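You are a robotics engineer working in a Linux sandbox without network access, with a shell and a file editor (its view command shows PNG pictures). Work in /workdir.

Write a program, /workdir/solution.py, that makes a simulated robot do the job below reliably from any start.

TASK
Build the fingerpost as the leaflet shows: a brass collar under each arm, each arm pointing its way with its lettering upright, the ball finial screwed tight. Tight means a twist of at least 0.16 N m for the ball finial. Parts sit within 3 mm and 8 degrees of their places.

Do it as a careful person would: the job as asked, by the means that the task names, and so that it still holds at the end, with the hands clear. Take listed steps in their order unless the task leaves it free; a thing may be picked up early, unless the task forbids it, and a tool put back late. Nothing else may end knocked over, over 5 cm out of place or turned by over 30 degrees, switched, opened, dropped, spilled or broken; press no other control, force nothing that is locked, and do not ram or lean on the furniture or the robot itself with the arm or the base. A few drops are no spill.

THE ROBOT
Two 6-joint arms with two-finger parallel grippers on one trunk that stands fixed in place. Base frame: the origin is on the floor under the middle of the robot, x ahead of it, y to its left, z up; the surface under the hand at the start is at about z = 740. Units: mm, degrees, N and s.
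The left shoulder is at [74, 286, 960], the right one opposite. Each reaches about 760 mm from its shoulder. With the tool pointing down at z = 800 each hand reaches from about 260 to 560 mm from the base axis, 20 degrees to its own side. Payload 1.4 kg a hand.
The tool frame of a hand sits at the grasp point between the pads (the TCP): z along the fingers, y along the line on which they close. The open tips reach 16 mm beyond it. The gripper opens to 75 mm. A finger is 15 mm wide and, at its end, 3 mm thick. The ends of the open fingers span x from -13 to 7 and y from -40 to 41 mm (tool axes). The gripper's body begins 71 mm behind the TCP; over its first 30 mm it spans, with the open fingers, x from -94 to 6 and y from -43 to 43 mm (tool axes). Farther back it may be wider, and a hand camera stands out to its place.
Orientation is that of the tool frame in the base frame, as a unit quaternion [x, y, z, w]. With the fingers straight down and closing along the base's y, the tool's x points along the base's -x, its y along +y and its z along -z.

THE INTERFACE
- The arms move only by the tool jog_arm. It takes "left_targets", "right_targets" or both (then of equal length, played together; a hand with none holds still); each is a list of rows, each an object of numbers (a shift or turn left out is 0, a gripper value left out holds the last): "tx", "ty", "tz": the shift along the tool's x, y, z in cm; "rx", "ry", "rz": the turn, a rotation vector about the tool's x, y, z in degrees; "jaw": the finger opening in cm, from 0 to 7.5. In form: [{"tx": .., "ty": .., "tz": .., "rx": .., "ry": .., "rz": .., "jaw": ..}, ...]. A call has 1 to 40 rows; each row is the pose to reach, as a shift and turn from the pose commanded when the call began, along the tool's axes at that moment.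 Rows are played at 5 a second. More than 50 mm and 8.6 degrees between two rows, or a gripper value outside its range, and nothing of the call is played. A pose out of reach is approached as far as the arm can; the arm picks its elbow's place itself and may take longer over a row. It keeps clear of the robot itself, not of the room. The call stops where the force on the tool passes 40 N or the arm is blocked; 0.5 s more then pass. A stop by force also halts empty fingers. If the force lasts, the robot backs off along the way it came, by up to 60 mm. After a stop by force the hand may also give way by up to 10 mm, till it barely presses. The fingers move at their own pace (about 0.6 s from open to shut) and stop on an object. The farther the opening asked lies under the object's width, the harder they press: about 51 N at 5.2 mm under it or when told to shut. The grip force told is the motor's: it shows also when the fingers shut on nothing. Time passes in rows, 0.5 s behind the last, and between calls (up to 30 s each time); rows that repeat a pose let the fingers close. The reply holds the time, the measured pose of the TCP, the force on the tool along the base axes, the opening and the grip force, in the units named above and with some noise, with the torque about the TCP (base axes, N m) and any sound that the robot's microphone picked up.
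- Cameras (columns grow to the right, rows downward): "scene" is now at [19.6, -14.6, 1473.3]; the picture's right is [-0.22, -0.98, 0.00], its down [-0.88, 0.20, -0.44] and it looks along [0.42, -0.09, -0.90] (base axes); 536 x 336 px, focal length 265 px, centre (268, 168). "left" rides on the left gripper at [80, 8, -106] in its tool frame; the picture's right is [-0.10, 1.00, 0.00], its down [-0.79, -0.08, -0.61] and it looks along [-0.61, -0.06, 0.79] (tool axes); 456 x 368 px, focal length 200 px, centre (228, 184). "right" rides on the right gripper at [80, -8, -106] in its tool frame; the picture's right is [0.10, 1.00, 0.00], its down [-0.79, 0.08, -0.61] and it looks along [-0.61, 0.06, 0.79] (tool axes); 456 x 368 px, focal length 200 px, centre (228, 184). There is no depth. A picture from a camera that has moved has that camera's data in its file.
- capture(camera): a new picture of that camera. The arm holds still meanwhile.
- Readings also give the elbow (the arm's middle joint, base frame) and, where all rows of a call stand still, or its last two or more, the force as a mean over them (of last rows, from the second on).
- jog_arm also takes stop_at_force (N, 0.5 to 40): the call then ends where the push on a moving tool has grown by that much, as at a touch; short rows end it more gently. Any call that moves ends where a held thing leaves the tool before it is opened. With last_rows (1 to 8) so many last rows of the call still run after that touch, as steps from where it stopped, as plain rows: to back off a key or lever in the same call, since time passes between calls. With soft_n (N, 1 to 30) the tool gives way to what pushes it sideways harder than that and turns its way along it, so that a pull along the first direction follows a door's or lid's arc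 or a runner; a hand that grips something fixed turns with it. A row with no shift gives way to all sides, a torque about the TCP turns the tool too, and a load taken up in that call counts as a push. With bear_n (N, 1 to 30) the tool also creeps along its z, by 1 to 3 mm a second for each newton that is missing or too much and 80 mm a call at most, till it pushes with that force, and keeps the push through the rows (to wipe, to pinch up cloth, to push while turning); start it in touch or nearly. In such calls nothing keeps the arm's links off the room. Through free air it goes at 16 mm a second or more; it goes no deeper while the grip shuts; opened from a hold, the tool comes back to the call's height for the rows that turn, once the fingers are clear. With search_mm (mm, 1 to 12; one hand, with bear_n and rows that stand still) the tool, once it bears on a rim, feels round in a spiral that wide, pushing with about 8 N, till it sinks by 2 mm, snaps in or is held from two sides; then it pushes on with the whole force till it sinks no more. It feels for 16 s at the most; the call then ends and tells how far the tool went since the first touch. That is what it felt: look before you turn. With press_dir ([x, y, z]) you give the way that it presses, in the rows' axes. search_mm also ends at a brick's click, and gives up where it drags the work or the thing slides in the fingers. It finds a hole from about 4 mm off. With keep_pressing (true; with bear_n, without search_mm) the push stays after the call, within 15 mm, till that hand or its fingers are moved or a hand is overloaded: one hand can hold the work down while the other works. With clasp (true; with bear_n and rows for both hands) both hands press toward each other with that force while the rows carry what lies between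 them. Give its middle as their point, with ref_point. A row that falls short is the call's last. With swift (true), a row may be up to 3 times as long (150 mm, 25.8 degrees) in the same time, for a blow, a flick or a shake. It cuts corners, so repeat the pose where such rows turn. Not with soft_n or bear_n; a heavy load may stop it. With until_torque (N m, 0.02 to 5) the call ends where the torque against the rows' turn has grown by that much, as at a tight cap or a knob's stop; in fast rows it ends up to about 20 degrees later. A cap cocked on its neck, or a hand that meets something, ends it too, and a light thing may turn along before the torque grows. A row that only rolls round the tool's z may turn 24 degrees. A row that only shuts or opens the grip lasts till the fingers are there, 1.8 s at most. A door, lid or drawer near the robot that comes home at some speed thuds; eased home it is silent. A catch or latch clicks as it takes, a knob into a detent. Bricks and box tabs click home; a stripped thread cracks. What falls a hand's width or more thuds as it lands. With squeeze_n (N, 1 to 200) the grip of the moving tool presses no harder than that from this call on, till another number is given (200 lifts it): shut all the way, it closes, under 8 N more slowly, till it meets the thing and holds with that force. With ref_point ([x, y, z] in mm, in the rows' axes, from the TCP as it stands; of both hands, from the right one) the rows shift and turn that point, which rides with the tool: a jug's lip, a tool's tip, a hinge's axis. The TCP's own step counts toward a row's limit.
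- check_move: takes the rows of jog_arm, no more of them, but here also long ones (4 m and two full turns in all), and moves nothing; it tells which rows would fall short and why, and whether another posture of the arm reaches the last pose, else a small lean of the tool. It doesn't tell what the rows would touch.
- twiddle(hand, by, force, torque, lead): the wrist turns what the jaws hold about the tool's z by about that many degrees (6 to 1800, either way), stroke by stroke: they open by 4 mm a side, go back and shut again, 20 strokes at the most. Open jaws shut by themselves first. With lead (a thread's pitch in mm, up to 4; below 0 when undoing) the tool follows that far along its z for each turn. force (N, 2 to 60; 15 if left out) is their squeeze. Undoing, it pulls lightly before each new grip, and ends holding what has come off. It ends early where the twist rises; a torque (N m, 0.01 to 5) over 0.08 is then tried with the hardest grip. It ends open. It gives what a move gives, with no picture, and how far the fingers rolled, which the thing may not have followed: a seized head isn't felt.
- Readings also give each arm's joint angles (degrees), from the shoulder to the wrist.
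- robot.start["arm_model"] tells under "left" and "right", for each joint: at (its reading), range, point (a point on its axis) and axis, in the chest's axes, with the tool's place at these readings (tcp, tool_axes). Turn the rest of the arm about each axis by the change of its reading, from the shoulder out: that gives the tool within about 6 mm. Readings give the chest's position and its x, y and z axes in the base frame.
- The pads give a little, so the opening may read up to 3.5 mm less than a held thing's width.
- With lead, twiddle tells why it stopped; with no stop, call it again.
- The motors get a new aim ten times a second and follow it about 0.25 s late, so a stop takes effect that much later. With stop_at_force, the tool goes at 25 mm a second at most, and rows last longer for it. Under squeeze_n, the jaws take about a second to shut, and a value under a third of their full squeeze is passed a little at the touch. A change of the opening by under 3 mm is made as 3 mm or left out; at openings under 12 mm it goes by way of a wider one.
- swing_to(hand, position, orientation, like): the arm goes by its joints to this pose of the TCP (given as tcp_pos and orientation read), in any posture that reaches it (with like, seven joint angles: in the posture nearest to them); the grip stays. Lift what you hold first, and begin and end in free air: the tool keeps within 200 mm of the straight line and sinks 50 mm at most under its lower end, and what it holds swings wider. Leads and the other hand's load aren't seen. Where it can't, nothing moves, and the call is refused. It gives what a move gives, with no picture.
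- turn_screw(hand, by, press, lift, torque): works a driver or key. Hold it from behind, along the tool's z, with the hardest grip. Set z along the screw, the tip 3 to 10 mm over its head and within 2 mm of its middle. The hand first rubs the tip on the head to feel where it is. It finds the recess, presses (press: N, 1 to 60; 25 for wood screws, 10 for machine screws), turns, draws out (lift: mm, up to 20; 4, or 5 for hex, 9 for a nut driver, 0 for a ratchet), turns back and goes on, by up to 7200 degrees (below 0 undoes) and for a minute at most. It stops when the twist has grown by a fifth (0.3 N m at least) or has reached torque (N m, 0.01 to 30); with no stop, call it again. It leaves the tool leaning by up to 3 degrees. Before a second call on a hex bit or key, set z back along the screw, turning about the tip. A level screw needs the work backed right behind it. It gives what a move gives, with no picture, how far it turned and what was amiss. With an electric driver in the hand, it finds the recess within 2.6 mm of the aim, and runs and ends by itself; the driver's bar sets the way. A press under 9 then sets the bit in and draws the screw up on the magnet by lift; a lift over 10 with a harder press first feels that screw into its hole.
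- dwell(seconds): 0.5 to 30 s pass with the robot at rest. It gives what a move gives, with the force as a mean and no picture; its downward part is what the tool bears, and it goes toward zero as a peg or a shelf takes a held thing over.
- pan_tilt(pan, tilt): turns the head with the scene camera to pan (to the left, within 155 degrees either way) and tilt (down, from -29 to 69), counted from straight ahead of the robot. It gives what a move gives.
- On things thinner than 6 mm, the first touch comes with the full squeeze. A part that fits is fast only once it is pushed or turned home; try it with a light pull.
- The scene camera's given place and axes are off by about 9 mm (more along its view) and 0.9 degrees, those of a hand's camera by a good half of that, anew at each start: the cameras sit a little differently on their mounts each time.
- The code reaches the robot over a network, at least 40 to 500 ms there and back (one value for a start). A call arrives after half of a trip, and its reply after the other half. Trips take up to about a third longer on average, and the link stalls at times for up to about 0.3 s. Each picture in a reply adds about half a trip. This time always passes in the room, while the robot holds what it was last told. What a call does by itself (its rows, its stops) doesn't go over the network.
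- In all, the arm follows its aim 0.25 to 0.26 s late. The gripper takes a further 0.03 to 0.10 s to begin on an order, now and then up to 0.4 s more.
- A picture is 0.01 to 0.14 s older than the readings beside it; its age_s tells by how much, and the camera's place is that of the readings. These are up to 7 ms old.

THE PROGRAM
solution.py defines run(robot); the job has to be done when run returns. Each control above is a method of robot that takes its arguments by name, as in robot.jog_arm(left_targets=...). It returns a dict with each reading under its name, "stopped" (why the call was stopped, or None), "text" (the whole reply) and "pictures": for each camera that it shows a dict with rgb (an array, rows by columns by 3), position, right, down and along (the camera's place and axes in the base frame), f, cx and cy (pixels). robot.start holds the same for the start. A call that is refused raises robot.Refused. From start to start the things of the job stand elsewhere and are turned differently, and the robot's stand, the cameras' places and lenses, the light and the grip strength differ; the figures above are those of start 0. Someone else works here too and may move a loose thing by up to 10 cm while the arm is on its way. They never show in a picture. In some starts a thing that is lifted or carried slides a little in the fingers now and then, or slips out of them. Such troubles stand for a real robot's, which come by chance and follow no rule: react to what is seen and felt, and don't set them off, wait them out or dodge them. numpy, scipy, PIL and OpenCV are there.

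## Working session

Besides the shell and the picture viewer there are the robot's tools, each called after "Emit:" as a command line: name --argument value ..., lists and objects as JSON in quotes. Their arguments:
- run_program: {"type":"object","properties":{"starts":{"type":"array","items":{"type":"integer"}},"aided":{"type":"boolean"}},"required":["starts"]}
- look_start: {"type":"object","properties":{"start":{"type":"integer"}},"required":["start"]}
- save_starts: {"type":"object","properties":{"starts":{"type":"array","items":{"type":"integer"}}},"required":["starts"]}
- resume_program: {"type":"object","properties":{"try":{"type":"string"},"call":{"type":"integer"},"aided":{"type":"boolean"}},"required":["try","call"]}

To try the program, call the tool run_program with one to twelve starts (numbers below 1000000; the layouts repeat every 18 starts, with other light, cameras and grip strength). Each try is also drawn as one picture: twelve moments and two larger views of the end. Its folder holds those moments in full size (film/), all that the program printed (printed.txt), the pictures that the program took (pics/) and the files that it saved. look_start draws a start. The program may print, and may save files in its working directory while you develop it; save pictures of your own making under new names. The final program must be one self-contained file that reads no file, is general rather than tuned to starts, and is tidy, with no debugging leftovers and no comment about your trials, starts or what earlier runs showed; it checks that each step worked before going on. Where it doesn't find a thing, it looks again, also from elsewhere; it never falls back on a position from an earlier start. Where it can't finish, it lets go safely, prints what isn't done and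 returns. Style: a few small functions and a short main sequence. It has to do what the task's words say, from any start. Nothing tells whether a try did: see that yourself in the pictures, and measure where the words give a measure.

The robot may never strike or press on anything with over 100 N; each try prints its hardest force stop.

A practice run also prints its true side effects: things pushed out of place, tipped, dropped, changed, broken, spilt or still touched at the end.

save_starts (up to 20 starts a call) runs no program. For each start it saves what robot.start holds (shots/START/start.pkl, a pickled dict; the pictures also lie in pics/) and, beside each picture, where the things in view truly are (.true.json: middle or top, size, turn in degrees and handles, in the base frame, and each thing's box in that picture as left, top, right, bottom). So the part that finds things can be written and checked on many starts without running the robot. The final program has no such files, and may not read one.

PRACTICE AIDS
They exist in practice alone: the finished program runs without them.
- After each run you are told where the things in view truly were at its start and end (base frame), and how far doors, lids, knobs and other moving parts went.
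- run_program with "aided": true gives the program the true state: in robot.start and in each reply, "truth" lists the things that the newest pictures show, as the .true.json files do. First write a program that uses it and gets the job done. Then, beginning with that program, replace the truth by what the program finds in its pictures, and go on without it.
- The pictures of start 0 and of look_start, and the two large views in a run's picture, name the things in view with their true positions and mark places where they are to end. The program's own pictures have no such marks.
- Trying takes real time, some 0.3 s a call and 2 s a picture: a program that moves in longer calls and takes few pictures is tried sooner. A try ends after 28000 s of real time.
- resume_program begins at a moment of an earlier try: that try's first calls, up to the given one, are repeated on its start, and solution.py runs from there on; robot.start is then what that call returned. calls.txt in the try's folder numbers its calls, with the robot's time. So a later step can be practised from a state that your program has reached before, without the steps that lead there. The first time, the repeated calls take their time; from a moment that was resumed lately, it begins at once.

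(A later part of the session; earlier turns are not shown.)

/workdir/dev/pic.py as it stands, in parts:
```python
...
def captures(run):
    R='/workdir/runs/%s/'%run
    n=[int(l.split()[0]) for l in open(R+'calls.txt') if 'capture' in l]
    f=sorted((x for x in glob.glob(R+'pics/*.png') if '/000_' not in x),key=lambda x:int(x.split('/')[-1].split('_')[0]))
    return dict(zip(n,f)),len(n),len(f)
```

Emit:
run_program --starts '[144,145,152,153,154,155,156,157,158,159,160,161]'

```text
start 144: the program ran to its end; ended at 1740 s after 733 calls; force stops 0; side effects: none; picture: runs/046_start144/film.png
truly, at the start (base frame, mm): iron signpost foot middle [417.0, -120.0, 762.0], turned 105.0 degrees; square post middle [388.0, -340.0, 758.0], turned 90.0 degrees; brass collar middle [491.0, -276.0, 746.0], turned 131.0 degrees; blue sign arm middle [436.0, 268.0, 757.0], turned -94.0 degrees; brass collar middle [298.0, -470.0, 750.0], turned 90.0 degrees; yellow sign arm middle [263.0, 279.0, 757.0], turned -94.0 degrees; brass collar middle [388.0, -410.0, 750.0], turned 90.0 degrees; green sign arm middle [646.0, 355.0, 753.0], turned 60.0 degrees; brass collar middle [388.0, -470.0, 750.0], turned 90.0 degrees; red sign arm middle [321.0, 275.0, 757.0], turned -94.0 degrees; brass collar middle [495.0, -374.0, 750.0], turned -175.0 degrees; white sign arm middle [378.0, 272.0, 757.0], turned -94.0 degrees; ball finial middle [514.0, -483.0, 759.0], turned 48.0 degrees; collar tray middle [388.0, -405.0, 746.0], turned -90.0 degrees; sign arm tray middle [378.0, 271.0, 746.0], turned -94.0 degrees; fingerpost leaflet middle [701.0, -101.0, 873.0], turned -98.0 degrees
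truly, at the end (base frame, mm): iron signpost foot middle [385.0, 1.0, 762.0], turned 89.0 degrees; square post middle [385.0, 1.0, 869.0], turned 180.0 degrees; brass collar middle [385.0, 1.0, 790.0], turned -139.0 degrees; blue sign arm middle [385.0, 60.0, 809.0], turned 90.0 degrees; brass collar middle [385.0, 0.0, 942.0], turned -78.0 degrees; yellow sign arm middle [385.0, -58.0, 847.0], turned -90.0 degrees; brass collar middle [385.0, 1.0, 866.0], turned 167.0 degrees; green sign arm middle [444.0, 0.0, 885.0], turned 0.0 degrees; brass collar middle [385.0, 0.0, 904.0], turned 169.0 degrees; red sign arm middle [385.0, 59.0, 923.0], turned 90.0 degrees; brass collar middle [384.0, 0.0, 828.0], turned -136.0 degrees; white sign arm middle [385.0, -59.0, 961.0], turned -90.0 degrees; ball finial middle [385.0, 1.0, 996.0], turned -21.0 degrees; collar tray middle [389.0, -405.0, 746.0], turned -90.0 degrees; sign arm tray middle [378.0, 271.0, 746.0], turned -94.0 degrees; orange t-shirt middle [547.0, -690.0, 775.0], its own corners (two of the hem, then the upper outer ends) [[467.0, -685.0, 742.0], [542.0, -667.0, 741.0], [564.0, -788.0, 741.0], [487.0, -617.0, 743.0]], the middle of its top edge [639.0, -742.0, 742.0], 17% lying open
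screw the finial tight: stopped in row 4 (right hand): the held thing left the tool; the commanded pose is now the measured one
The finial is tightened with 0.23 N m.
The fingerpost is built.

start 145: the program ran to its end; ended at 1763 s after 829 calls; force stops 0; side effects: none; picture: runs/046_start145/film.png
truly, at the start (base frame, mm): iron signpost foot middle [416.0, 42.0, 762.0], turned -14.0 degrees; square post middle [388.0, -240.0, 758.0], turned 90.0 degrees; brass collar middle [286.0, -299.0, 750.0], turned 2.0 degrees; blue sign arm middle [440.0, 374.0, 757.0], turned -94.0 degrees; brass collar middle [298.0, -370.0, 750.0], turned 90.0 degrees; yellow sign arm middle [267.0, 386.0, 757.0], turned -94.0 degrees; brass collar middle [388.0, -310.0, 750.0], turned 90.0 degrees; green sign arm middle [503.0, 343.0, 757.0], turned 95.0 degrees; brass collar middle [388.0, -370.0, 750.0], turned 90.0 degrees; red sign arm middle [325.0, 382.0, 757.0], turned -94.0 degrees; brass collar middle [341.0, -296.0, 750.0], turned -21.0 degrees; white sign arm middle [383.0, 378.0, 757.0], turned -94.0 degrees; ball finial middle [660.0, -219.0, 755.0], turned -79.0 degrees; sign arm tray middle [382.0, 377.0, 746.0], turned -94.0 degrees; collar tray middle [388.0, -305.0, 746.0], turned -90.0 degrees; fingerpost leaflet middle [698.0, 143.0, 873.0], turned -87.0 degrees
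truly, at the end (base frame, mm): iron signpost foot middle [381.0, -1.0, 762.0], turned -1.0 degrees; square post middle [381.0, -1.0, 869.0], turned 179.0 degrees; brass collar middle [381.0, -1.0, 866.0], turned 75.0 degrees; blue sign arm middle [440.0, -2.0, 809.0], turned -1.0 degrees; brass collar middle [381.0, -1.0, 942.0], turned 178.0 degrees; yellow sign arm middle [322.0, 0.0, 847.0], turned 179.0 degrees; brass collar middle [381.0, -1.0, 828.0], turned 151.0 degrees; green sign arm middle [379.0, -60.0, 885.0], turned -91.0 degrees; brass collar middle [381.0, -1.0, 904.0], turned 162.0 degrees; red sign arm middle [440.0, -2.0, 923.0], turned -1.0 degrees; brass collar middle [381.0, -1.0, 790.0], turned 36.0 degrees; white sign arm middle [322.0, -1.0, 960.0], turned 180.0 degrees; ball finial middle [381.0, -1.0, 996.0], turned -20.0 degrees; sign arm tray middle [382.0, 377.0, 746.0], turned -94.0 degrees; orange t-shirt middle [547.0, -590.0, 775.0], its own corners (two of the hem, then the upper outer ends) [[466.0, -585.0, 742.0], [542.0, -567.0, 741.0], [563.0, -688.0, 741.0], [486.0, -517.0, 743.0]], the middle of its top edge [639.0, -643.0, 742.0], 17% lying open; collar tray middle [391.0, -305.0, 746.0], turned -90.0 degrees
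The finial is tightened with 0.23 N m.
The fingerpost is built.

start 152: the program ran to its end; ended at 1552 s after 727 calls; force stops 0; side effects: none; picture: runs/046_start152/film.png
truly, at the start (base frame, mm): iron signpost foot middle [442.0, -6.0, 762.0], turned 87.0 degrees; square post middle [388.0, -290.0, 758.0], turned 90.0 degrees; brass collar middle [292.0, -325.0, 750.0], turned -99.0 degrees; blue sign arm middle [441.0, 302.0, 757.0], turned -91.0 degrees; brass collar middle [298.0, -420.0, 750.0], turned 90.0 degrees; yellow sign arm middle [267.0, 306.0, 757.0], turned -91.0 degrees; brass collar middle [388.0, -360.0, 750.0], turned 90.0 degrees; green sign arm middle [674.0, 285.0, 753.0], turned 26.0 degrees; brass collar middle [388.0, -420.0, 750.0], turned 90.0 degrees; red sign arm middle [325.0, 305.0, 757.0], turned -91.0 degrees; brass collar middle [461.0, -185.0, 746.0], turned -161.0 degrees; white sign arm middle [383.0, 304.0, 757.0], turned -91.0 degrees; ball finial middle [582.0, -270.0, 755.0], turned -104.0 degrees; sign arm tray middle [383.0, 303.0, 746.0], turned -91.0 degrees; collar tray middle [388.0, -355.0, 746.0], turned -90.0 degrees
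truly, at the end (base frame, mm): iron signpost foot middle [386.0, 1.0, 762.0], turned 1.0 degrees; square post middle [386.0, 1.0, 869.0], turned -179.0 degrees; brass collar middle [385.0, 1.0, 828.0], turned -77.0 degrees; blue sign arm middle [445.0, 2.0, 809.0], turned 1.0 degrees; brass collar middle [386.0, 1.0, 942.0], turned -170.0 degrees; yellow sign arm middle [327.0, 0.0, 847.0], turned -179.0 degrees; brass collar middle [386.0, 1.0, 866.0], turned -104.0 degrees; green sign arm middle [387.0, -58.0, 885.0], turned -89.0 degrees; brass collar middle [386.0, 1.0, 904.0], turned -100.0 degrees; red sign arm middle [445.0, 2.0, 923.0], turned 1.0 degrees; brass collar middle [386.0, 1.0, 790.0], turned -45.0 degrees; white sign arm middle [327.0, -1.0, 960.0], turned -179.0 degrees; ball finial middle [386.0, 1.0, 996.0], turned 118.0 degrees; collar tray middle [389.0, -355.0, 746.0], turned -90.0 degrees; sign arm tray middle [383.0, 303.0, 746.0], turned -91.0 degrees; orange t-shirt middle [547.0, -640.0, 775.0], its own corners (two of the hem, then the upper outer ends) [[467.0, -635.0, 742.0], [542.0, -617.0, 741.0], [564.0, -738.0, 741.0], [487.0, -567.0, 743.0]], the middle of its top edge [639.0, -692.0, 742.0], 17% lying open
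screw the finial tight: the finial part is not where it was
The finial is tightened with 0.23 N m.
The fingerpost is built.

start 153: the program ran to its end; ended at 2194 s after 940 calls; force stops 0; side effects: none; picture: runs/046_start153/film.png
truly, at the start (base frame, mm): iron signpost foot middle [512.0, -38.0, 762.0], turned -53.0 degrees; square post middle [488.0, -290.0, 758.0], turned 90.0 degrees; brass collar middle [551.0, -167.0, 746.0], turned 91.0 degrees; blue sign arm middle [546.0, 316.0, 757.0], turned -90.0 degrees; brass collar middle [398.0, -420.0, 750.0], turned 90.0 degrees; yellow sign arm middle [372.0, 316.0, 757.0], turned -90.0 degrees; brass collar middle [488.0, -360.0, 750.0], turned 90.0 degrees; green sign arm middle [748.0, 354.0, 753.0], turned 26.0 degrees; brass collar middle [488.0, -420.0, 750.0], turned 90.0 degrees; red sign arm middle [430.0, 316.0, 757.0], turned -90.0 degrees; brass collar middle [632.0, -220.0, 746.0], turned 49.0 degrees; white sign arm middle [488.0, 316.0, 757.0], turned -90.0 degrees; ball finial middle [775.0, -314.0, 755.0], turned 57.0 degrees; sign arm tray middle [488.0, 315.0, 746.0], turned -90.0 degrees; collar tray middle [488.0, -355.0, 746.0], turned -90.0 degrees
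truly, at the end (base frame, mm): iron signpost foot middle [396.0, -2.0, 762.0], turned -90.0 degrees; square post middle [396.0, -1.0, 869.0], turned -179.0 degrees; brass collar middle [397.0, -2.0, 790.0], turned 75.0 degrees; blue sign arm middle [396.0, -61.0, 809.0], turned -90.0 degrees; brass collar middle [396.0, -2.0, 904.0], turned 166.0 degrees; yellow sign arm middle [396.0, 57.0, 847.0], turned 90.0 degrees; brass collar middle [396.0, -2.0, 866.0], turned 131.0 degrees; green sign arm middle [337.0, -2.0, 885.0], turned -180.0 degrees; brass collar middle [396.0, -2.0, 942.0], turned -139.0 degrees; red sign arm middle [397.0, -61.0, 923.0], turned -89.0 degrees; brass collar middle [396.0, -2.0, 828.0], turned 106.0 degrees; white sign arm middle [396.0, 58.0, 959.0], turned 91.0 degrees; ball finial middle [396.0, -1.0, 996.0], turned -141.0 degrees; collar tray middle [488.0, -355.0, 746.0], turned -90.0 degrees; sign arm tray middle [488.0, 315.0, 746.0], turned -90.0 degrees; orange t-shirt middle [647.0, -640.0, 775.0], its own corners (two of the hem, then the upper outer ends) [[566.0, -635.0, 742.0], [642.0, -617.0, 741.0], [663.0, -738.0, 741.0], [586.0, -567.0, 743.0]], the middle of its top edge [739.0, -693.0, 742.0], 17% lying open
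fit the blue arm: the lettering of the blue arm cannot be read
fit the green arm: stopped in row 15 (left hand): the held thing left the tool; the commanded pose is now the measured one
screw the finial tight: stopped in row 4 (right hand): the held thing left the tool; the commanded pose is now the measured one
The finial is tightened with 0.29 N m.
The fingerpost is built.

start 154: the program ran to its end; ended at 1675 s after 791 calls; force stops 0; side effects: none; picture: runs/046_start154/film.png
truly, at the start (base frame, mm): iron signpost foot middle [374.0, 92.0, 762.0], turned -58.0 degrees; square post middle [438.0, -290.0, 758.0], turned 90.0 degrees; brass collar middle [334.0, -258.0, 750.0], turned -92.0 degrees; blue sign arm middle [496.0, 316.0, 757.0], turned -90.0 degrees; brass collar middle [348.0, -420.0, 750.0], turned 90.0 degrees; yellow sign arm middle [322.0, 316.0, 757.0], turned -90.0 degrees; brass collar middle [438.0, -360.0, 750.0], turned 90.0 degrees; green sign arm middle [744.0, 393.0, 753.0], turned 9.0 degrees; brass collar middle [438.0, -420.0, 750.0], turned 90.0 degrees; red sign arm middle [380.0, 316.0, 757.0], turned -90.0 degrees; brass collar middle [457.0, -183.0, 746.0], turned -90.0 degrees; white sign arm middle [438.0, 316.0, 757.0], turned -90.0 degrees; ball finial middle [752.0, -254.0, 755.0], turned 130.0 degrees; collar tray middle [438.0, -355.0, 746.0], turned -90.0 degrees; sign arm tray middle [438.0, 315.0, 746.0], turned -90.0 degrees; orange t-shirt middle [597.0, -640.0, 775.0], its own corners (two of the hem, then the upper outer ends) [[516.0, -635.0, 742.0], [592.0, -617.0, 741.0], [613.0, -738.0, 741.0], [536.0, -567.0, 743.0]], the middle of its top edge [689.0, -693.0, 742.0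], 17% lying open
truly, at the end (base frame, mm): iron signpost foot middle [381.0, -2.0, 762.0], turned 0.0 degrees; square post middle [381.0, -2.0, 869.0], turned -180.0 degrees; brass collar middle [380.0, -2.0, 828.0], turned 168.0 degrees; blue sign arm middle [440.0, -1.0, 809.0], turned 1.0 degrees; brass collar middle [381.0, -2.0, 904.0], turned -86.0 degrees; yellow sign arm middle [322.0, -2.0, 847.0], turned -180.0 degrees; brass collar middle [381.0, -2.0, 866.0], turned -117.0 degrees; green sign arm middle [381.0, -61.0, 885.0], turned -90.0 degrees; brass collar middle [380.0, -2.0, 942.0], turned 152.0 degrees; red sign arm middle [439.0, -2.0, 923.0], turned 0.0 degrees; brass collar middle [381.0, -2.0, 790.0], turned -137.0 degrees; white sign arm middle [321.0, -3.0, 960.0], turned -179.0 degrees; ball finial middle [380.0, -2.0, 996.0], turned -92.0 degrees; collar tray middle [439.0, -354.0, 746.0], turned -90.0 degrees; sign arm tray middle [438.0, 315.0, 746.0], turned -90.0 degrees; orange t-shirt middle [597.0, -640.0, 775.0], its own corners (two of the hem, then the upper outer ends) [[516.0, -635.0, 742.0], [592.0, -617.0, 741.0], [613.0, -738.0, 741.0], [536.0, -567.0, 743.0]], the middle of its top edge [689.0, -693.0, 742.0], 17% lying open
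fit the collar under the blue arm: the collar part is not where it was
screw the finial tight: stopped in row 1 (right hand): the held thing left the tool; the commanded pose is now the measured one
The finial is tightened with 0.24 N m.
The fingerpost is built.

start 155: the program ran to its end; ended at 1729 s after 758 calls; force stops 0; side effects: none; picture: runs/046_start155/film.png
truly, at the start (base frame, mm): iron signpost foot middle [523.0, -6.0, 762.0], turned 142.0 degrees; square post middle [488.0, -240.0, 758.0], turned 90.0 degrees; brass collar middle [452.0, -123.0, 746.0], turned -76.0 degrees; blue sign arm middle [539.0, 355.0, 757.0], turned -90.0 degrees; brass collar middle [398.0, -370.0, 750.0], turned 90.0 degrees; yellow sign arm middle [365.0, 356.0, 757.0], turned -90.0 degrees; brass collar middle [488.0, -310.0, 750.0], turned 90.0 degrees; green sign arm middle [637.0, 213.0, 753.0], turned -136.0 degrees; brass collar middle [488.0, -370.0, 750.0], turned 90.0 degrees; red sign arm middle [423.0, 355.0, 757.0], turned -90.0 degrees; brass collar middle [636.0, -171.0, 746.0], turned -22.0 degrees; white sign arm middle [481.0, 355.0, 757.0], turned -90.0 degrees; ball finial middle [719.0, -262.0, 755.0], turned -86.0 degrees; sign arm tray middle [481.0, 354.0, 746.0], turned -90.0 degrees; collar tray middle [488.0, -305.0, 746.0], turned -90.0 degrees
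truly, at the end (base frame, mm): iron signpost foot middle [392.0, 0.0, 762.0], turned 179.0 degrees; square post middle [392.0, 0.0, 869.0], turned 180.0 degrees; brass collar middle [392.0, 0.0, 790.0], turned -78.0 degrees; blue sign arm middle [333.0, 1.0, 809.0], turned 179.0 degrees; brass collar middle [392.0, 0.0, 904.0], turned 164.0 degrees; yellow sign arm middle [451.0, -1.0, 847.0], turned -1.0 degrees; brass collar middle [392.0, 0.0, 866.0], turned 124.0 degrees; green sign arm middle [392.0, 59.0, 885.0], turned 89.0 degrees; brass collar middle [392.0, 0.0, 942.0], turned 131.0 degrees; red sign arm middle [333.0, 0.0, 923.0], turned 180.0 degrees; brass collar middle [392.0, 0.0, 828.0], turned -17.0 degrees; white sign arm middle [451.0, -1.0, 960.0], turned 0.0 degrees; ball finial middle [392.0, 0.0, 996.0], turned -113.0 degrees; sign arm tray middle [481.0, 354.0, 746.0], turned -90.0 degrees; collar tray middle [490.0, -305.0, 746.0], turned -90.0 degrees; orange t-shirt middle [647.0, -590.0, 775.0], its own corners (two of the hem, then the upper outer ends) [[567.0, -585.0, 742.0], [642.0, -567.0, 741.0], [664.0, -688.0, 741.0], [587.0, -517.0, 743.0]], the middle of its top edge [739.0, -642.0, 742.0], 17% lying open
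The finial is tightened with 0.24 N m.
The fingerpost is built.

start 156: the program ran to its end; ended at 1721 s after 790 calls; force stops 0; side effects: none; picture: runs/046_start156/film.png
truly, at the start (base frame, mm): iron signpost foot middle [586.0, 40.0, 762.0], turned 62.0 degrees; square post middle [488.0, -190.0, 758.0], turned 90.0 degrees; brass collar middle [402.0, -52.0, 746.0], turned 146.0 degrees; blue sign arm middle [550.0, 430.0, 757.0], turned -85.0 degrees; brass collar middle [398.0, -320.0, 750.0], turned 90.0 degrees; yellow sign arm middle [377.0, 414.0, 757.0], turned -85.0 degrees; brass collar middle [488.0, -260.0, 750.0], turned 90.0 degrees; green sign arm middle [608.0, 436.0, 757.0], turned -85.0 degrees; brass collar middle [488.0, -320.0, 750.0], turned 90.0 degrees; red sign arm middle [435.0, 419.0, 757.0], turned -85.0 degrees; brass collar middle [485.0, -95.0, 746.0], turned -48.0 degrees; white sign arm middle [492.0, 425.0, 757.0], turned -85.0 degrees; ball finial middle [690.0, -183.0, 755.0], turned 97.0 degrees; sign arm tray middle [492.0, 424.0, 746.0], turned -85.0 degrees; collar tray middle [488.0, -255.0, 746.0], turned -90.0 degrees; orange t-shirt middle [647.0, -540.0, 775.0], its own corners (two of the hem, then the upper outer ends) [[567.0, -535.0, 742.0], [642.0, -517.0, 741.0], [664.0, -638.0, 741.0], [586.0, -467.0, 743.0]], the middle of its top edge [739.0, -592.0, 742.0], 17% lying open
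truly, at the end (base frame, mm): iron signpost foot middle [396.0, 58.0, 762.0], turned 88.0 degrees; square post middle [397.0, 58.0, 869.0], turned 179.0 degrees; brass collar middle [396.0, 58.0, 790.0], turned 133.0 degrees; blue sign arm middle [399.0, 117.0, 809.0], turned 88.0 degrees; brass collar middle [396.0, 58.0, 904.0], turned -117.0 degrees; yellow sign arm middle [395.0, -1.0, 847.0], turned -92.0 degrees; brass collar middle [396.0, 58.0, 866.0], turned -151.0 degrees; green sign arm middle [455.0, 56.0, 885.0], turned -2.0 degrees; brass collar middle [396.0, 58.0, 942.0], turned -142.0 degrees; red sign arm middle [398.0, 117.0, 923.0], turned 88.0 degrees; brass collar middle [396.0, 58.0, 828.0], turned -15.0 degrees; white sign arm middle [395.0, -1.0, 960.0], turned -91.0 degrees; ball finial middle [397.0, 58.0, 996.0], turned 114.0 degrees; sign arm tray middle [492.0, 424.0, 746.0], turned -85.0 degrees; collar tray middle [498.0, -254.0, 746.0], turned -90.0 degrees; orange t-shirt middle [647.0, -540.0, 775.0], its own corners (two of the hem, then the upper outer ends) [[567.0, -535.0, 742.0], [642.0, -517.0, 741.0], [664.0, -638.0, 741.0], [586.0, -467.0, 743.0]], the middle of its top edge [739.0, -592.0, 742.0], 17% lying open
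The finial is tightened with 0.25 N m.
The fingerpost is built.

start 157: the program ran to its end; ended at 1724 s after 811 calls; force stops 0; side effects: none; picture: runs/046_start157/film.png
truly, at the start (base frame, mm): iron signpost foot middle [533.0, 153.0, 762.0], turned 133.0 degrees; square post middle [488.0, -190.0, 758.0], turned 90.0 degrees; brass collar middle [560.0, -229.0, 750.0], turned -68.0 degrees; blue sign arm middle [541.0, 387.0, 757.0], turned -86.0 degrees; brass collar middle [398.0, -320.0, 750.0], turned 90.0 degrees; yellow sign arm middle [368.0, 374.0, 757.0], turned -86.0 degrees; brass collar middle [488.0, -260.0, 750.0], turned 90.0 degrees; green sign arm middle [643.0, 510.0, 753.0], turned 136.0 degrees; brass collar middle [488.0, -320.0, 750.0], turned 90.0 degrees; red sign arm middle [426.0, 378.0, 757.0], turned -86.0 degrees; brass collar middle [464.0, -85.0, 746.0], turned 17.0 degrees; white sign arm middle [484.0, 383.0, 757.0], turned -86.0 degrees; ball finial middle [627.0, -343.0, 759.0], turned 177.0 degrees; collar tray middle [488.0, -255.0, 746.0], turned -90.0 degrees; sign arm tray middle [484.0, 382.0, 746.0], turned -86.0 degrees
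truly, at the end (base frame, mm): iron signpost foot middle [383.0, 20.0, 762.0], turned 178.0 degrees; square post middle [384.0, 20.0, 869.0], turned 179.0 degrees; brass collar middle [383.0, 20.0, 866.0], turned -137.0 degrees; blue sign arm middle [324.0, 22.0, 809.0], turned 178.0 degrees; brass collar middle [383.0, 20.0, 904.0], turned 148.0 degrees; yellow sign arm middle [442.0, 18.0, 847.0], turned -2.0 degrees; brass collar middle [384.0, 20.0, 828.0], turned 157.0 degrees; green sign arm middle [386.0, 79.0, 885.0], turned 88.0 degrees; brass collar middle [384.0, 20.0, 942.0], turned 134.0 degrees; red sign arm middle [325.0, 21.0, 923.0], turned 179.0 degrees; brass collar middle [383.0, 20.0, 790.0], turned 12.0 degrees; white sign arm middle [443.0, 19.0, 959.0], turned -1.0 degrees; ball finial middle [384.0, 20.0, 996.0], turned -101.0 degrees; sign arm tray middle [484.0, 382.0, 746.0], turned -86.0 degrees; collar tray middle [497.0, -264.0, 746.0], turned -87.0 degrees; orange t-shirt middle [647.0, -540.0, 775.0], its own corners (two of the hem, then the upper outer ends) [[567.0, -535.0, 742.0], [642.0, -517.0, 741.0], [664.0, -638.0, 741.0], [586.0, -467.0, 743.0]], the middle of its top edge [739.0, -592.0, 742.0], 17% lying open
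The finial is tightened with 0.25 N m.
The fingerpost is built.

start 158: the program ran to its end; ended at 1752 s after 808 calls; force stops 0; side effects: none; picture: runs/046_start158/film.png
truly, at the start (base frame, mm): iron signpost foot middle [527.0, 150.0, 762.0], turned -87.0 degrees; square post middle [501.0, -181.0, 758.0], turned 94.0 degrees; brass collar middle [643.0, -163.0, 750.0], turned 171.0 degrees; blue sign arm middle [537.0, 436.0, 757.0], turned -90.0 degrees; brass collar middle [420.0, -317.0, 750.0], turned 94.0 degrees; yellow sign arm middle [363.0, 436.0, 757.0], turned -90.0 degrees; brass collar middle [506.0, -251.0, 750.0], turned 94.0 degrees; green sign arm middle [738.0, 338.0, 753.0], turned -107.0 degrees; brass collar middle [510.0, -311.0, 750.0], turned 94.0 degrees; red sign arm middle [421.0, 436.0, 757.0], turned -90.0 degrees; brass collar middle [513.0, -57.0, 746.0], turned -13.0 degrees; white sign arm middle [479.0, 436.0, 757.0], turned -90.0 degrees; ball finial middle [642.0, -279.0, 759.0], turned -87.0 degrees; sign arm tray middle [479.0, 435.0, 746.0], turned -90.0 degrees; collar tray middle [505.0, -246.0, 746.0], turned -86.0 degrees; orange t-shirt middle [647.0, -540.0, 775.0], its own corners (two of the hem, then the upper outer ends) [[567.0, -535.0, 742.0], [642.0, -517.0, 741.0], [664.0, -638.0, 741.0], [586.0, -467.0, 743.0]], the middle of its top edge [739.0, -592.0, 742.0], 17% lying open
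truly, at the end (base frame, mm): iron signpost foot middle [386.0, -2.0, 762.0], turned -90.0 degrees; square post middle [386.0, -2.0, 869.0], turned -179.0 degrees; brass collar middle [386.0, -3.0, 866.0], turned 166.0 degrees; blue sign arm middle [386.0, -62.0, 809.0], turned -90.0 degrees; brass collar middle [386.0, -3.0, 904.0], turned 159.0 degrees; yellow sign arm middle [386.0, 56.0, 847.0], turned 90.0 degrees; brass collar middle [386.0, -3.0, 828.0], turned 118.0 degrees; green sign arm middle [327.0, -3.0, 885.0], turned -180.0 degrees; brass collar middle [386.0, -3.0, 942.0], turned -151.0 degrees; red sign arm middle [387.0, -62.0, 923.0], turned -89.0 degrees; brass collar middle [386.0, -3.0, 790.0], turned -44.0 degrees; white sign arm middle [384.0, 57.0, 960.0], turned 92.0 degrees; ball finial middle [386.0, -2.0, 996.0], turned -107.0 degrees; sign arm tray middle [481.0, 435.0, 746.0], turned -90.0 degrees; orange t-shirt middle [647.0, -540.0, 775.0], its own corners (two of the hem, then the upper outer ends) [[567.0, -535.0, 742.0], [642.0, -517.0, 741.0], [664.0, -638.0, 741.0], [586.0, -467.0, 743.0]], the middle of its top edge [739.0, -592.0, 742.0], 17% lying open; collar tray middle [507.0, -246.0, 746.0], turned -86.0 degrees
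The finial is tightened with 0.24 N m.
The fingerpost is built.

start 159: the program ran to its end; ended at 1621 s after 813 calls; force stops 0; side effects: none; picture: runs/046_start159/film.png
truly, at the start (base frame, mm): iron signpost foot middle [515.0, 24.0, 762.0], turned 177.0 degrees; square post middle [435.0, -200.0, 758.0], turned 91.0 degrees; brass collar middle [374.0, -269.0, 750.0], turned -99.0 degrees; blue sign arm middle [497.0, 423.0, 757.0], turned -94.0 degrees; brass collar middle [346.0, -331.0, 750.0], turned 91.0 degrees; yellow sign arm middle [324.0, 434.0, 757.0], turned -94.0 degrees; brass collar middle [436.0, -270.0, 750.0], turned 91.0 degrees; green sign arm middle [696.0, 544.0, 753.0], turned 102.0 degrees; brass collar middle [436.0, -330.0, 750.0], turned 91.0 degrees; red sign arm middle [382.0, 431.0, 757.0], turned -94.0 degrees; brass collar middle [374.0, -80.0, 746.0], turned -28.0 degrees; white sign arm middle [439.0, 427.0, 757.0], turned -94.0 degrees; ball finial middle [672.0, -166.0, 755.0], turned 60.0 degrees; sign arm tray middle [439.0, 426.0, 746.0], turned -94.0 degrees; collar tray middle [435.0, -265.0, 746.0], turned -89.0 degrees
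truly, at the end (base frame, mm): iron signpost foot middle [386.0, 29.0, 762.0], turned 179.0 degrees; square post middle [386.0, 29.0, 869.0], turned -180.0 degrees; brass collar middle [386.0, 29.0, 828.0], turned -74.0 degrees; blue sign arm middle [327.0, 30.0, 809.0], turned 179.0 degrees; brass collar middle [386.0, 29.0, 904.0], turned -105.0 degrees; yellow sign arm middle [445.0, 28.0, 847.0], turned -1.0 degrees; brass collar middle [386.0, 29.0, 866.0], turned -137.0 degrees; green sign arm middle [387.0, 88.0, 885.0], turned 89.0 degrees; brass collar middle [386.0, 29.0, 942.0], turned 148.0 degrees; red sign arm middle [327.0, 29.0, 923.0], turned -180.0 degrees; brass collar middle [386.0, 29.0, 790.0], turned -16.0 degrees; white sign arm middle [445.0, 29.0, 959.0], turned 0.0 degrees; ball finial middle [386.0, 29.0, 996.0], turned -143.0 degrees; sign arm tray middle [440.0, 426.0, 746.0], turned -94.0 degrees; orange t-shirt middle [597.0, -540.0, 775.0], its own corners (two of the hem, then the upper outer ends) [[517.0, -535.0, 742.0], [592.0, -517.0, 741.0], [614.0, -638.0, 741.0], [536.0, -467.0, 743.0]], the middle of its top edge [689.0, -592.0, 742.0], 17% lying open; collar tray middle [438.0, -264.0, 746.0], turned -89.0 degrees
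The finial is tightened with 0.30 N m.
The fingerpost is built.

start 160: the program ran to its end; ended at 1712 s after 862 calls; force stops 0; side effects: none; picture: runs/046_start160/film.png
truly, at the start (base frame, mm): iron signpost foot middle [462.0, -4.0, 762.0], turned -12.0 degrees; square post middle [452.0, -193.0, 758.0], turned 93.0 degrees; brass collar middle [334.0, -37.0, 746.0], turned 78.0 degrees; blue sign arm middle [490.0, 409.0, 757.0], turned -101.0 degrees; brass collar middle [370.0, -328.0, 750.0], turned 93.0 degrees; yellow sign arm middle [319.0, 443.0, 757.0], turned -101.0 degrees; brass collar middle [456.0, -263.0, 750.0], turned 93.0 degrees; green sign arm middle [562.0, 380.0, 757.0], turned 75.0 degrees; brass collar middle [459.0, -323.0, 750.0], turned 93.0 degrees; red sign arm middle [376.0, 432.0, 757.0], turned -101.0 degrees; brass collar middle [537.0, -105.0, 746.0], turned 95.0 degrees; white sign arm middle [433.0, 420.0, 757.0], turned -101.0 degrees; ball finial middle [594.0, -340.0, 759.0], turned 44.0 degrees; collar tray middle [456.0, -258.0, 746.0], turned -87.0 degrees; sign arm tray middle [433.0, 420.0, 746.0], turned -101.0 degrees
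truly, at the end (base frame, mm): iron signpost foot middle [410.0, 55.0, 762.0], turned 1.0 degrees; square post middle [410.0, 55.0, 869.0], turned -179.0 degrees; brass collar middle [410.0, 55.0, 790.0], turned 170.0 degrees; blue sign arm middle [469.0, 56.0, 809.0], turned 1.0 degrees; brass collar middle [410.0, 55.0, 904.0], turned -106.0 degrees; yellow sign arm middle [351.0, 54.0, 847.0], turned -179.0 degrees; brass collar middle [410.0, 55.0, 866.0], turned -134.0 degrees; green sign arm middle [411.0, -4.0, 885.0], turned -89.0 degrees; brass collar middle [410.0, 55.0, 942.0], turned 158.0 degrees; red sign arm middle [469.0, 56.0, 923.0], turned 1.0 degrees; brass collar middle [410.0, 55.0, 828.0], turned -135.0 degrees; white sign arm middle [351.0, 53.0, 961.0], turned -178.0 degrees; ball finial middle [410.0, 55.0, 996.0], turned 4.0 degrees; sign arm tray middle [435.0, 419.0, 746.0], turned -102.0 degrees; orange t-shirt middle [597.0, -540.0, 775.0], its own corners (two of the hem, then the upper outer ends) [[517.0, -535.0, 742.0], [592.0, -517.0, 741.0], [614.0, -638.0, 741.0], [536.0, -467.0, 743.0]], the middle of its top edge [689.0, -592.0, 742.0], 17% lying open; collar tray middle [456.0, -258.0, 746.0], turned -87.0 degrees
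The finial is tightened with 0.25 N m.
The fingerpost is built.

start 161: the program ran to its end; ended at 1538 s after 734 calls; force stops 0; side effects: none; picture: runs/046_start161/film.png
truly, at the start (base frame, mm): iron signpost foot middle [529.0, -65.0, 762.0], turned 49.0 degrees; square post middle [438.0, -340.0, 758.0], turned 90.0 degrees; brass collar middle [511.0, -184.0, 746.0], turned -153.0 degrees; blue sign arm middle [494.0, 268.0, 757.0], turned -89.0 degrees; brass collar middle [348.0, -470.0, 750.0], turned 90.0 degrees; yellow sign arm middle [320.0, 265.0, 757.0], turned -89.0 degrees; brass collar middle [438.0, -410.0, 750.0], turned 90.0 degrees; green sign arm middle [632.0, 131.0, 753.0], turned -95.0 degrees; brass collar middle [438.0, -470.0, 750.0], turned 90.0 degrees; red sign arm middle [378.0, 266.0, 757.0], turned -89.0 degrees; brass collar middle [430.0, -193.0, 746.0], turned 77.0 degrees; white sign arm middle [436.0, 267.0, 757.0], turned -89.0 degrees; ball finial middle [635.0, -312.0, 755.0], turned -44.0 degrees; sign arm tray middle [436.0, 266.0, 746.0], turned -89.0 degrees; collar tray middle [438.0, -405.0, 746.0], turned -90.0 degrees
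truly, at the end (base frame, mm): iron signpost foot middle [382.0, 1.0, 762.0], turned 2.0 degrees; square post middle [382.0, 1.0, 869.0], turned -178.0 degrees; brass collar middle [382.0, 1.0, 828.0], turned -164.0 degrees; blue sign arm middle [441.0, 3.0, 809.0], turned 2.0 degrees; brass collar middle [382.0, 1.0, 904.0], turned -176.0 degrees; yellow sign arm middle [323.0, 0.0, 847.0], turned -178.0 degrees; brass collar middle [383.0, 1.0, 866.0], turned 167.0 degrees; green sign arm middle [384.0, -58.0, 885.0], turned -88.0 degrees; brass collar middle [382.0, 1.0, 942.0], turned 143.0 degrees; red sign arm middle [441.0, 3.0, 923.0], turned 2.0 degrees; brass collar middle [383.0, 1.0, 790.0], turned 109.0 degrees; white sign arm middle [323.0, -1.0, 960.0], turned -178.0 degrees; ball finial middle [382.0, 1.0, 996.0], turned -77.0 degrees; collar tray middle [439.0, -405.0, 746.0], turned -90.0 degrees; sign arm tray middle [436.0, 266.0, 746.0], turned -89.0 degrees; orange t-shirt middle [597.0, -690.0, 775.0], its own corners (two of the hem, then the upper outer ends) [[517.0, -685.0, 742.0], [592.0, -667.0, 741.0], [614.0, -788.0, 741.0], [537.0, -617.0, 743.0]], the middle of its top edge [689.0, -742.0, 742.0], 17% lying open
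The finial is tightened with 0.24 N m.
The fingerpost is built.
```

```bash
cd /workdir; cmp solution.py dev/final_046.py && echo same; ls runs | grep 046; ls runs/046_start152; ls runs/046_start152/film; ls runs/046_start152/pics | tail -12; cat dev/t43.py; sed -n 1,60p dev/pic.py
```

```text
same
046_start144
046_start145
046_start152
046_start153
046_start154
046_start155
046_start156
046_start157
046_start158
046_start159
046_start160
046_start161
calls.txt
film
film.png
pics
printed.txt
solution.py
00_0s.png
01_60s.png
02_101s.png
03_163s.png
04_253s.png
05_397s.png
06_552s.png
07_759s.png
08_934s.png
09_1077s.png
10_1267s.png
11_1552s.png
624_right.json
624_right.png
628_right.json
628_right.png
640_left.json
640_left.png
641_right.json
641_right.png
777_right.json
777_right.png
785_right.json
785_right.png
from pic import *
run=sys.argv[1]; t0,t1=map(float,sys.argv[2:4]); cols=int(sys.argv[4]) if len(sys.argv)>4 else 5
R='/workdir/runs/%s/'%run
T={int(l.split()[0]):float(l.split()[1]) for l in open(R+'calls.txt')}
C,a,b=captures(run); print(a,b)
ims=[]
for n,f in C.items():
    if t0<=T[n]<=t1:
        im=cv2.resize(cv2.imread(f),(380,300),interpolation=cv2.INTER_AREA); cv2.putText(im,'%d %ds %s'%(n,T[n],f.split('/')[-1][:-4]),(3,16),0,0.55,(0,255,255),2); ims.append(im)
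ims+= [ims[0]*0]*(-len(ims)%cols)
cv2.imwrite('m0.png',np.vstack([np.hstack(ims[i:i+cols]) for i in range(0,len(ims),cols)]))
from show import *
from p2_hand import camera_pose
def loadpic(f):
    j=json.load(open(f.replace('.png','.json'))); j=dict(j); j['rgb']=cv2.imread(f)[...,::-1].copy(); return j
def picview(f):
    p=loadpic(f); cam=f.split('_')[-1][:-4]; import os
    return View(p,camera_pose(p),loadpic(os.path.dirname(f)+'/000_%s.png'%cam))
def unview(d):
    v=View.__new__(View); v.__dict__.update(d); v.rgb=np.float32(v.rgb); v.free=np.float32(v.free); v.tints=tints(v.rgb)-v.neutral; v.shades={}; return v
def load(f):
    d=pickle.load(open(f,'rb'))
    def big(v):
        if isinstance(v,list): return [big(w) for w in v]
        if isinstance(v,dict) and 'rgb' in v: return unview(v)
        if isinstance(v,tuple) and len(v)==2 and isinstance(v[0],str): return Thing(*v)
        return v
    return {k:big(v) for k,v in d.items()}
def cpload(run,tag):
    import p3_bench
    b,st,off,n=pickle.load(open('/workdir/runs/%s/cp_%s.pkl'%(run,tag),'rb')); b.start=st; b.off=off; return b
def calview(b,f,opening=75):
    p=loadpic(f); h=b.hands[int('left' in f)]; h.read_pose=camera_pose(p)@inv(h.mount)
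    v=View(p,h.camera(h.joints),b.start['pictures'][h.name]); v.cover(fingers(opening)+[BODY],h.pose,3); return v
def captures(run):
    R='/workdir/runs/%s/'%run
    n=[int(l.split()[0]) for l in open(R+'calls.txt') if 'capture' in l]
    f=sorted((x for x in glob.glob(R+'pics/*.png') if '/000_' not in x),key=lambda x:int(x.split('/')[-1].split('_')[0]))
    return dict(zip(n,f)),len(n),len(f)
```

```bash
cd /workdir; wc -l solution.py; tail -n 120 solution.py
```

```text
1630 solution.py
    if share > 0.5:
        hand.settle(frame(at(seen.pose) - at(hand.pose @ frame(X + 6 * Z))) @ hand.pose, 0.7, 3)
        hand.jaw(0, 0.55 * SQUEEZE)
        for angle in (-2 * PLAY, PLAY):
            hand.trace(clockwise(hand.pose, at(seen.pose), angle)[7::7])


# ---------------------------------------------------------------- the steps of the leaflet

def place_foot(bench):
    """Sets the foot where both hands reach the top of the post, unless it stands so already."""
    bench.loose, bench.built, bench.due = bench.built + bench.loose, [], []
    foot = next(thing for thing in bench.loose if thing.kind == 'foot')
    ideal = np.array([max(385, bench.room[0][0] + 60), 0, TABLE])
    places = frame(ideal + grid(range(0, 41, 10), range(-120, 121, 10), [0]))
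    room = clearance(places, part_spheres('foot', np.eye(4)) + (0, 0, 0, 20), bench.things(but=foot))
    merits = np.minimum(room, 15) - norm(at(places) - ideal, axis=1) / 3 - 100 * (room < -12)
    goals = places[merits.argmax()] @ twins('foot')
    if norm(step_to(foot.pose, goals), axis=1).min() > 12:
        put(bench, *take(bench, 'foot', goals))
    foot = bench.find('foot')
    if norm(step_to(foot.pose, goals), axis=1).min() > 20:
        raise Trouble('the foot is not where it was put')
    bench.loose.remove(foot)
    bench.built.append(foot)


def add_part(bench, kind, height, way=0):
    """Fits the post, a collar or an arm; after a trouble it may have slid to its place already."""
    if not (bench.retrying and bench.built and sits(bench, bench.expect(kind, height, way))):
        if kind == 'post':
            place_foot(bench)
        part = bench.expect(kind, height, way)
        let_go(fit_on(bench, part))
        if not sits(bench, part):
            raise Trouble(f'the {kind} part is not in its place')
    bench.count_in()


def add_finial(bench):
    finial = bench.expect('finial', POST_TOP + 26.5)
    if bench.retrying and sits(bench, finial):
        hand, seen = bench.right, Thing('finial', raised(finial.pose, 3))
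        approach(bench, hand, seen, Grip(inv(seen.pose) @ easiest_arc(hand, at(seen.pose))[0], 32, 32 + SPARE))
        ball = at(seen.pose)
    else:
        hand = fit_on(bench, finial)
        ball = at(hand.load.pose)
        rest = (yaw_of(hand.pose[:3, 2]) - yaw_of(easiest_arc(hand, ball)[-1, :3, 2]) + 180) % 360 - 180
        hand.trace(clockwise(hand.pose, ball, np.clip(rest, 10, STROKE)))
        hand.held, bench.idle_twists = None, []
    twist = screw(hand, ball, at(finial.pose), bench.idle_twists)
    print(f'The finial is tightened with {twist:.2f} N m.')
    ease_back(bench, hand, finial)
    let_go(hand)
    if not sits(bench, finial):
        raise Trouble('the finial is not in its place')
    bench.count_in()


def leaflet():
    """The steps in their order: a name, a function and its arguments."""
    steps = [('find the parts', get_bearings), ('fit the post', add_part, 'post', POST_TOP)]
    for tier, (colour, way) in enumerate(ARMS.items()):
        steps += [(f'fit the collar under the {colour} arm', add_part, 'collar', BOSS + TIER * tier + 6),
                  (f'fit the {colour} arm', add_part, colour, BOSS + TIER * tier + 25, way)]
    return steps + [('screw the finial tight', add_finial), ('move the hands clear', Bench.park)]


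# ---------------------------------------------------------------- the main sequence

def free_hands(bench):
    """After a trouble: a part still in the fingers goes back to where it lay, and the hands back off."""
    for hand in sorted(bench.hands, key=lambda hand: bool(hand.held)):
        if hand.held:
            hand.jaw(0)
        if hand.held and hand.opening > 6 and hand.source is not None:
            bench.park(bench.other(hand))
            if hand.gaps(hand.joints[None], bench.things(hand))[0] < 15:
                hand.settle(raised(hand.pose, 30), 5, 3)
            put(bench, hand, hand.source)
        elif hand.release:
            let_go(hand)


def insist(bench, name, step, *arguments):
    """Does a step; after a trouble it looks at everything anew and tries again. Tells whether it is done."""
    for attempt in range(10):
        bench.retrying = attempt > 0
        try:
            if bench.retrying:
                free_hands(bench)
                if bench.built:
                    bench.follow_foot()
                bench.survey()
            step(bench, *arguments)
            return True
        except TROUBLES as trouble:
            print(f'{name}: {trouble}')
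    return False


def withdraw(bench):
    """Lets go of what is still held and moves the hands clear, as far as that can be done."""
    for action in (free_hands, free_hands, Bench.park):
        try:
            action(bench)
        except TROUBLES as trouble:
            print(f'while withdrawing: {trouble}')


def run(robot):
    bench, steps = Bench(robot), leaflet()
    while steps and insist(bench, *steps[0]):
        steps.pop(0)
    if steps:
        withdraw(bench)
        print('Not done:', ', '.join(step[0] for step in steps))
    else:
        print('The fingerpost is built.')
```

```bash
cd /workdir; python - <<'E'
import cv2,glob,numpy as np
for f in sorted(glob.glob('runs/046_start*/film.png'))[:1]:
    print(f,cv2.imread(f).shape)
for f in sorted(glob.glob('runs/046_start152/film/*.png'))[-1:]:
    print(f,cv2.imread(f).shape)
E
```

```text
runs/046_start144/film.png (1000, 1280, 3)
runs/046_start152/film/11_1552s.png (400, 640, 3)
```

View /workdir/runs/046_start152/film.png

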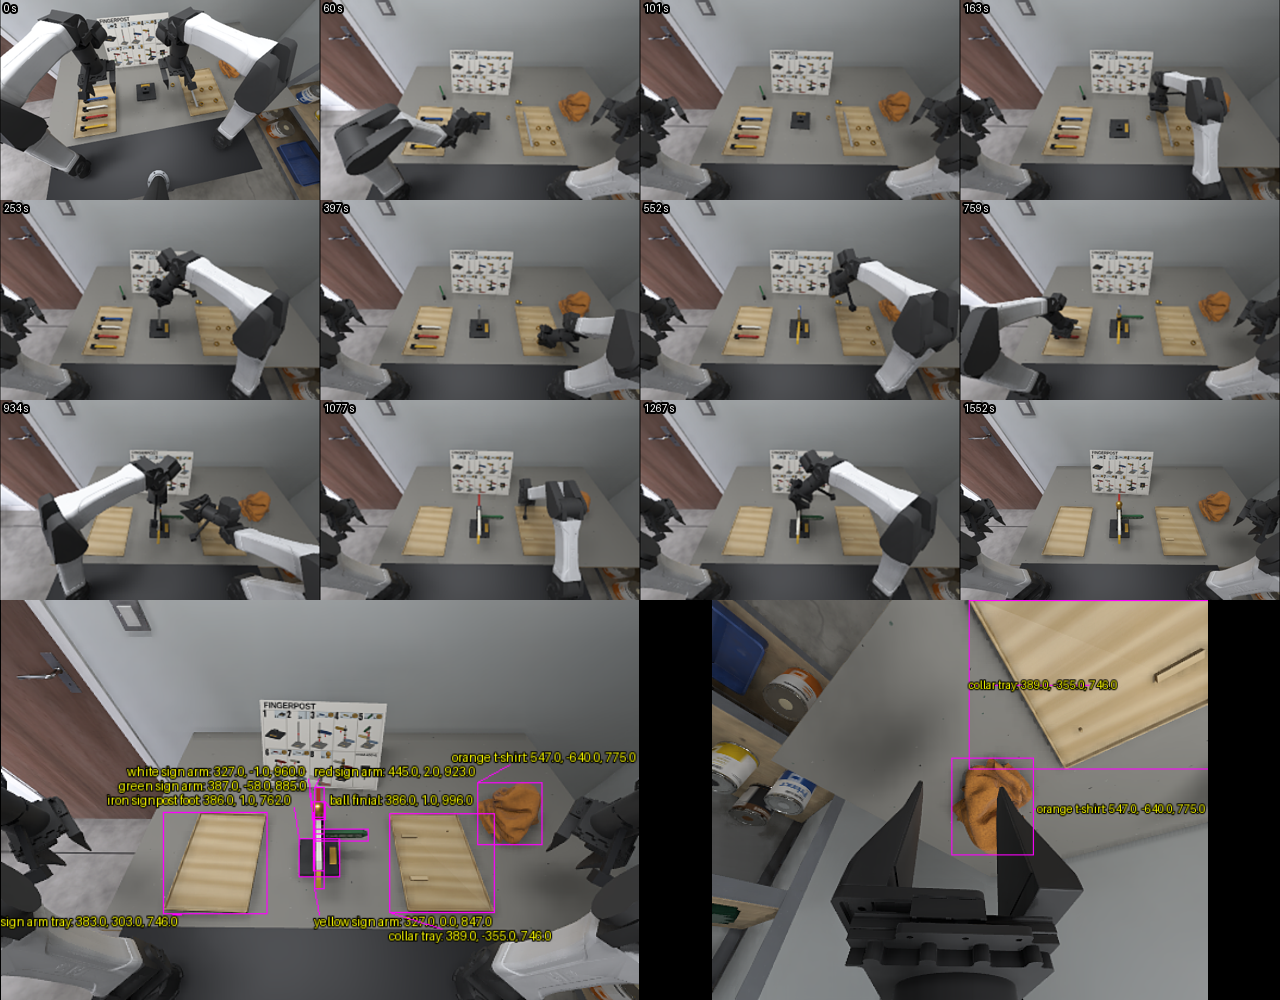

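```bash
cd /workdir/dev; cat > t90.py <<'E'
from pic import *
starts=sys.argv[1:]
ims=[]
for s in starts:
    C,a,b=captures('046_start'+s)
    fs=[f for f in C.values() if 'scene' not in f][-4:]
    for f in fs:
        im=cv2.imread(f); cv2.putText(im,'%s %s'%(s,f.split('/')[-1][:-4]),(3,16),0,0.55,(0,255,255),2); ims.append(im)
cv2.imwrite('m0.png',np.vstack([np.hstack(ims[i:i+4]) for i in range(0,len(ims),4)]))
E
python t90.py 152 153 154
```

```text
(no output)
```

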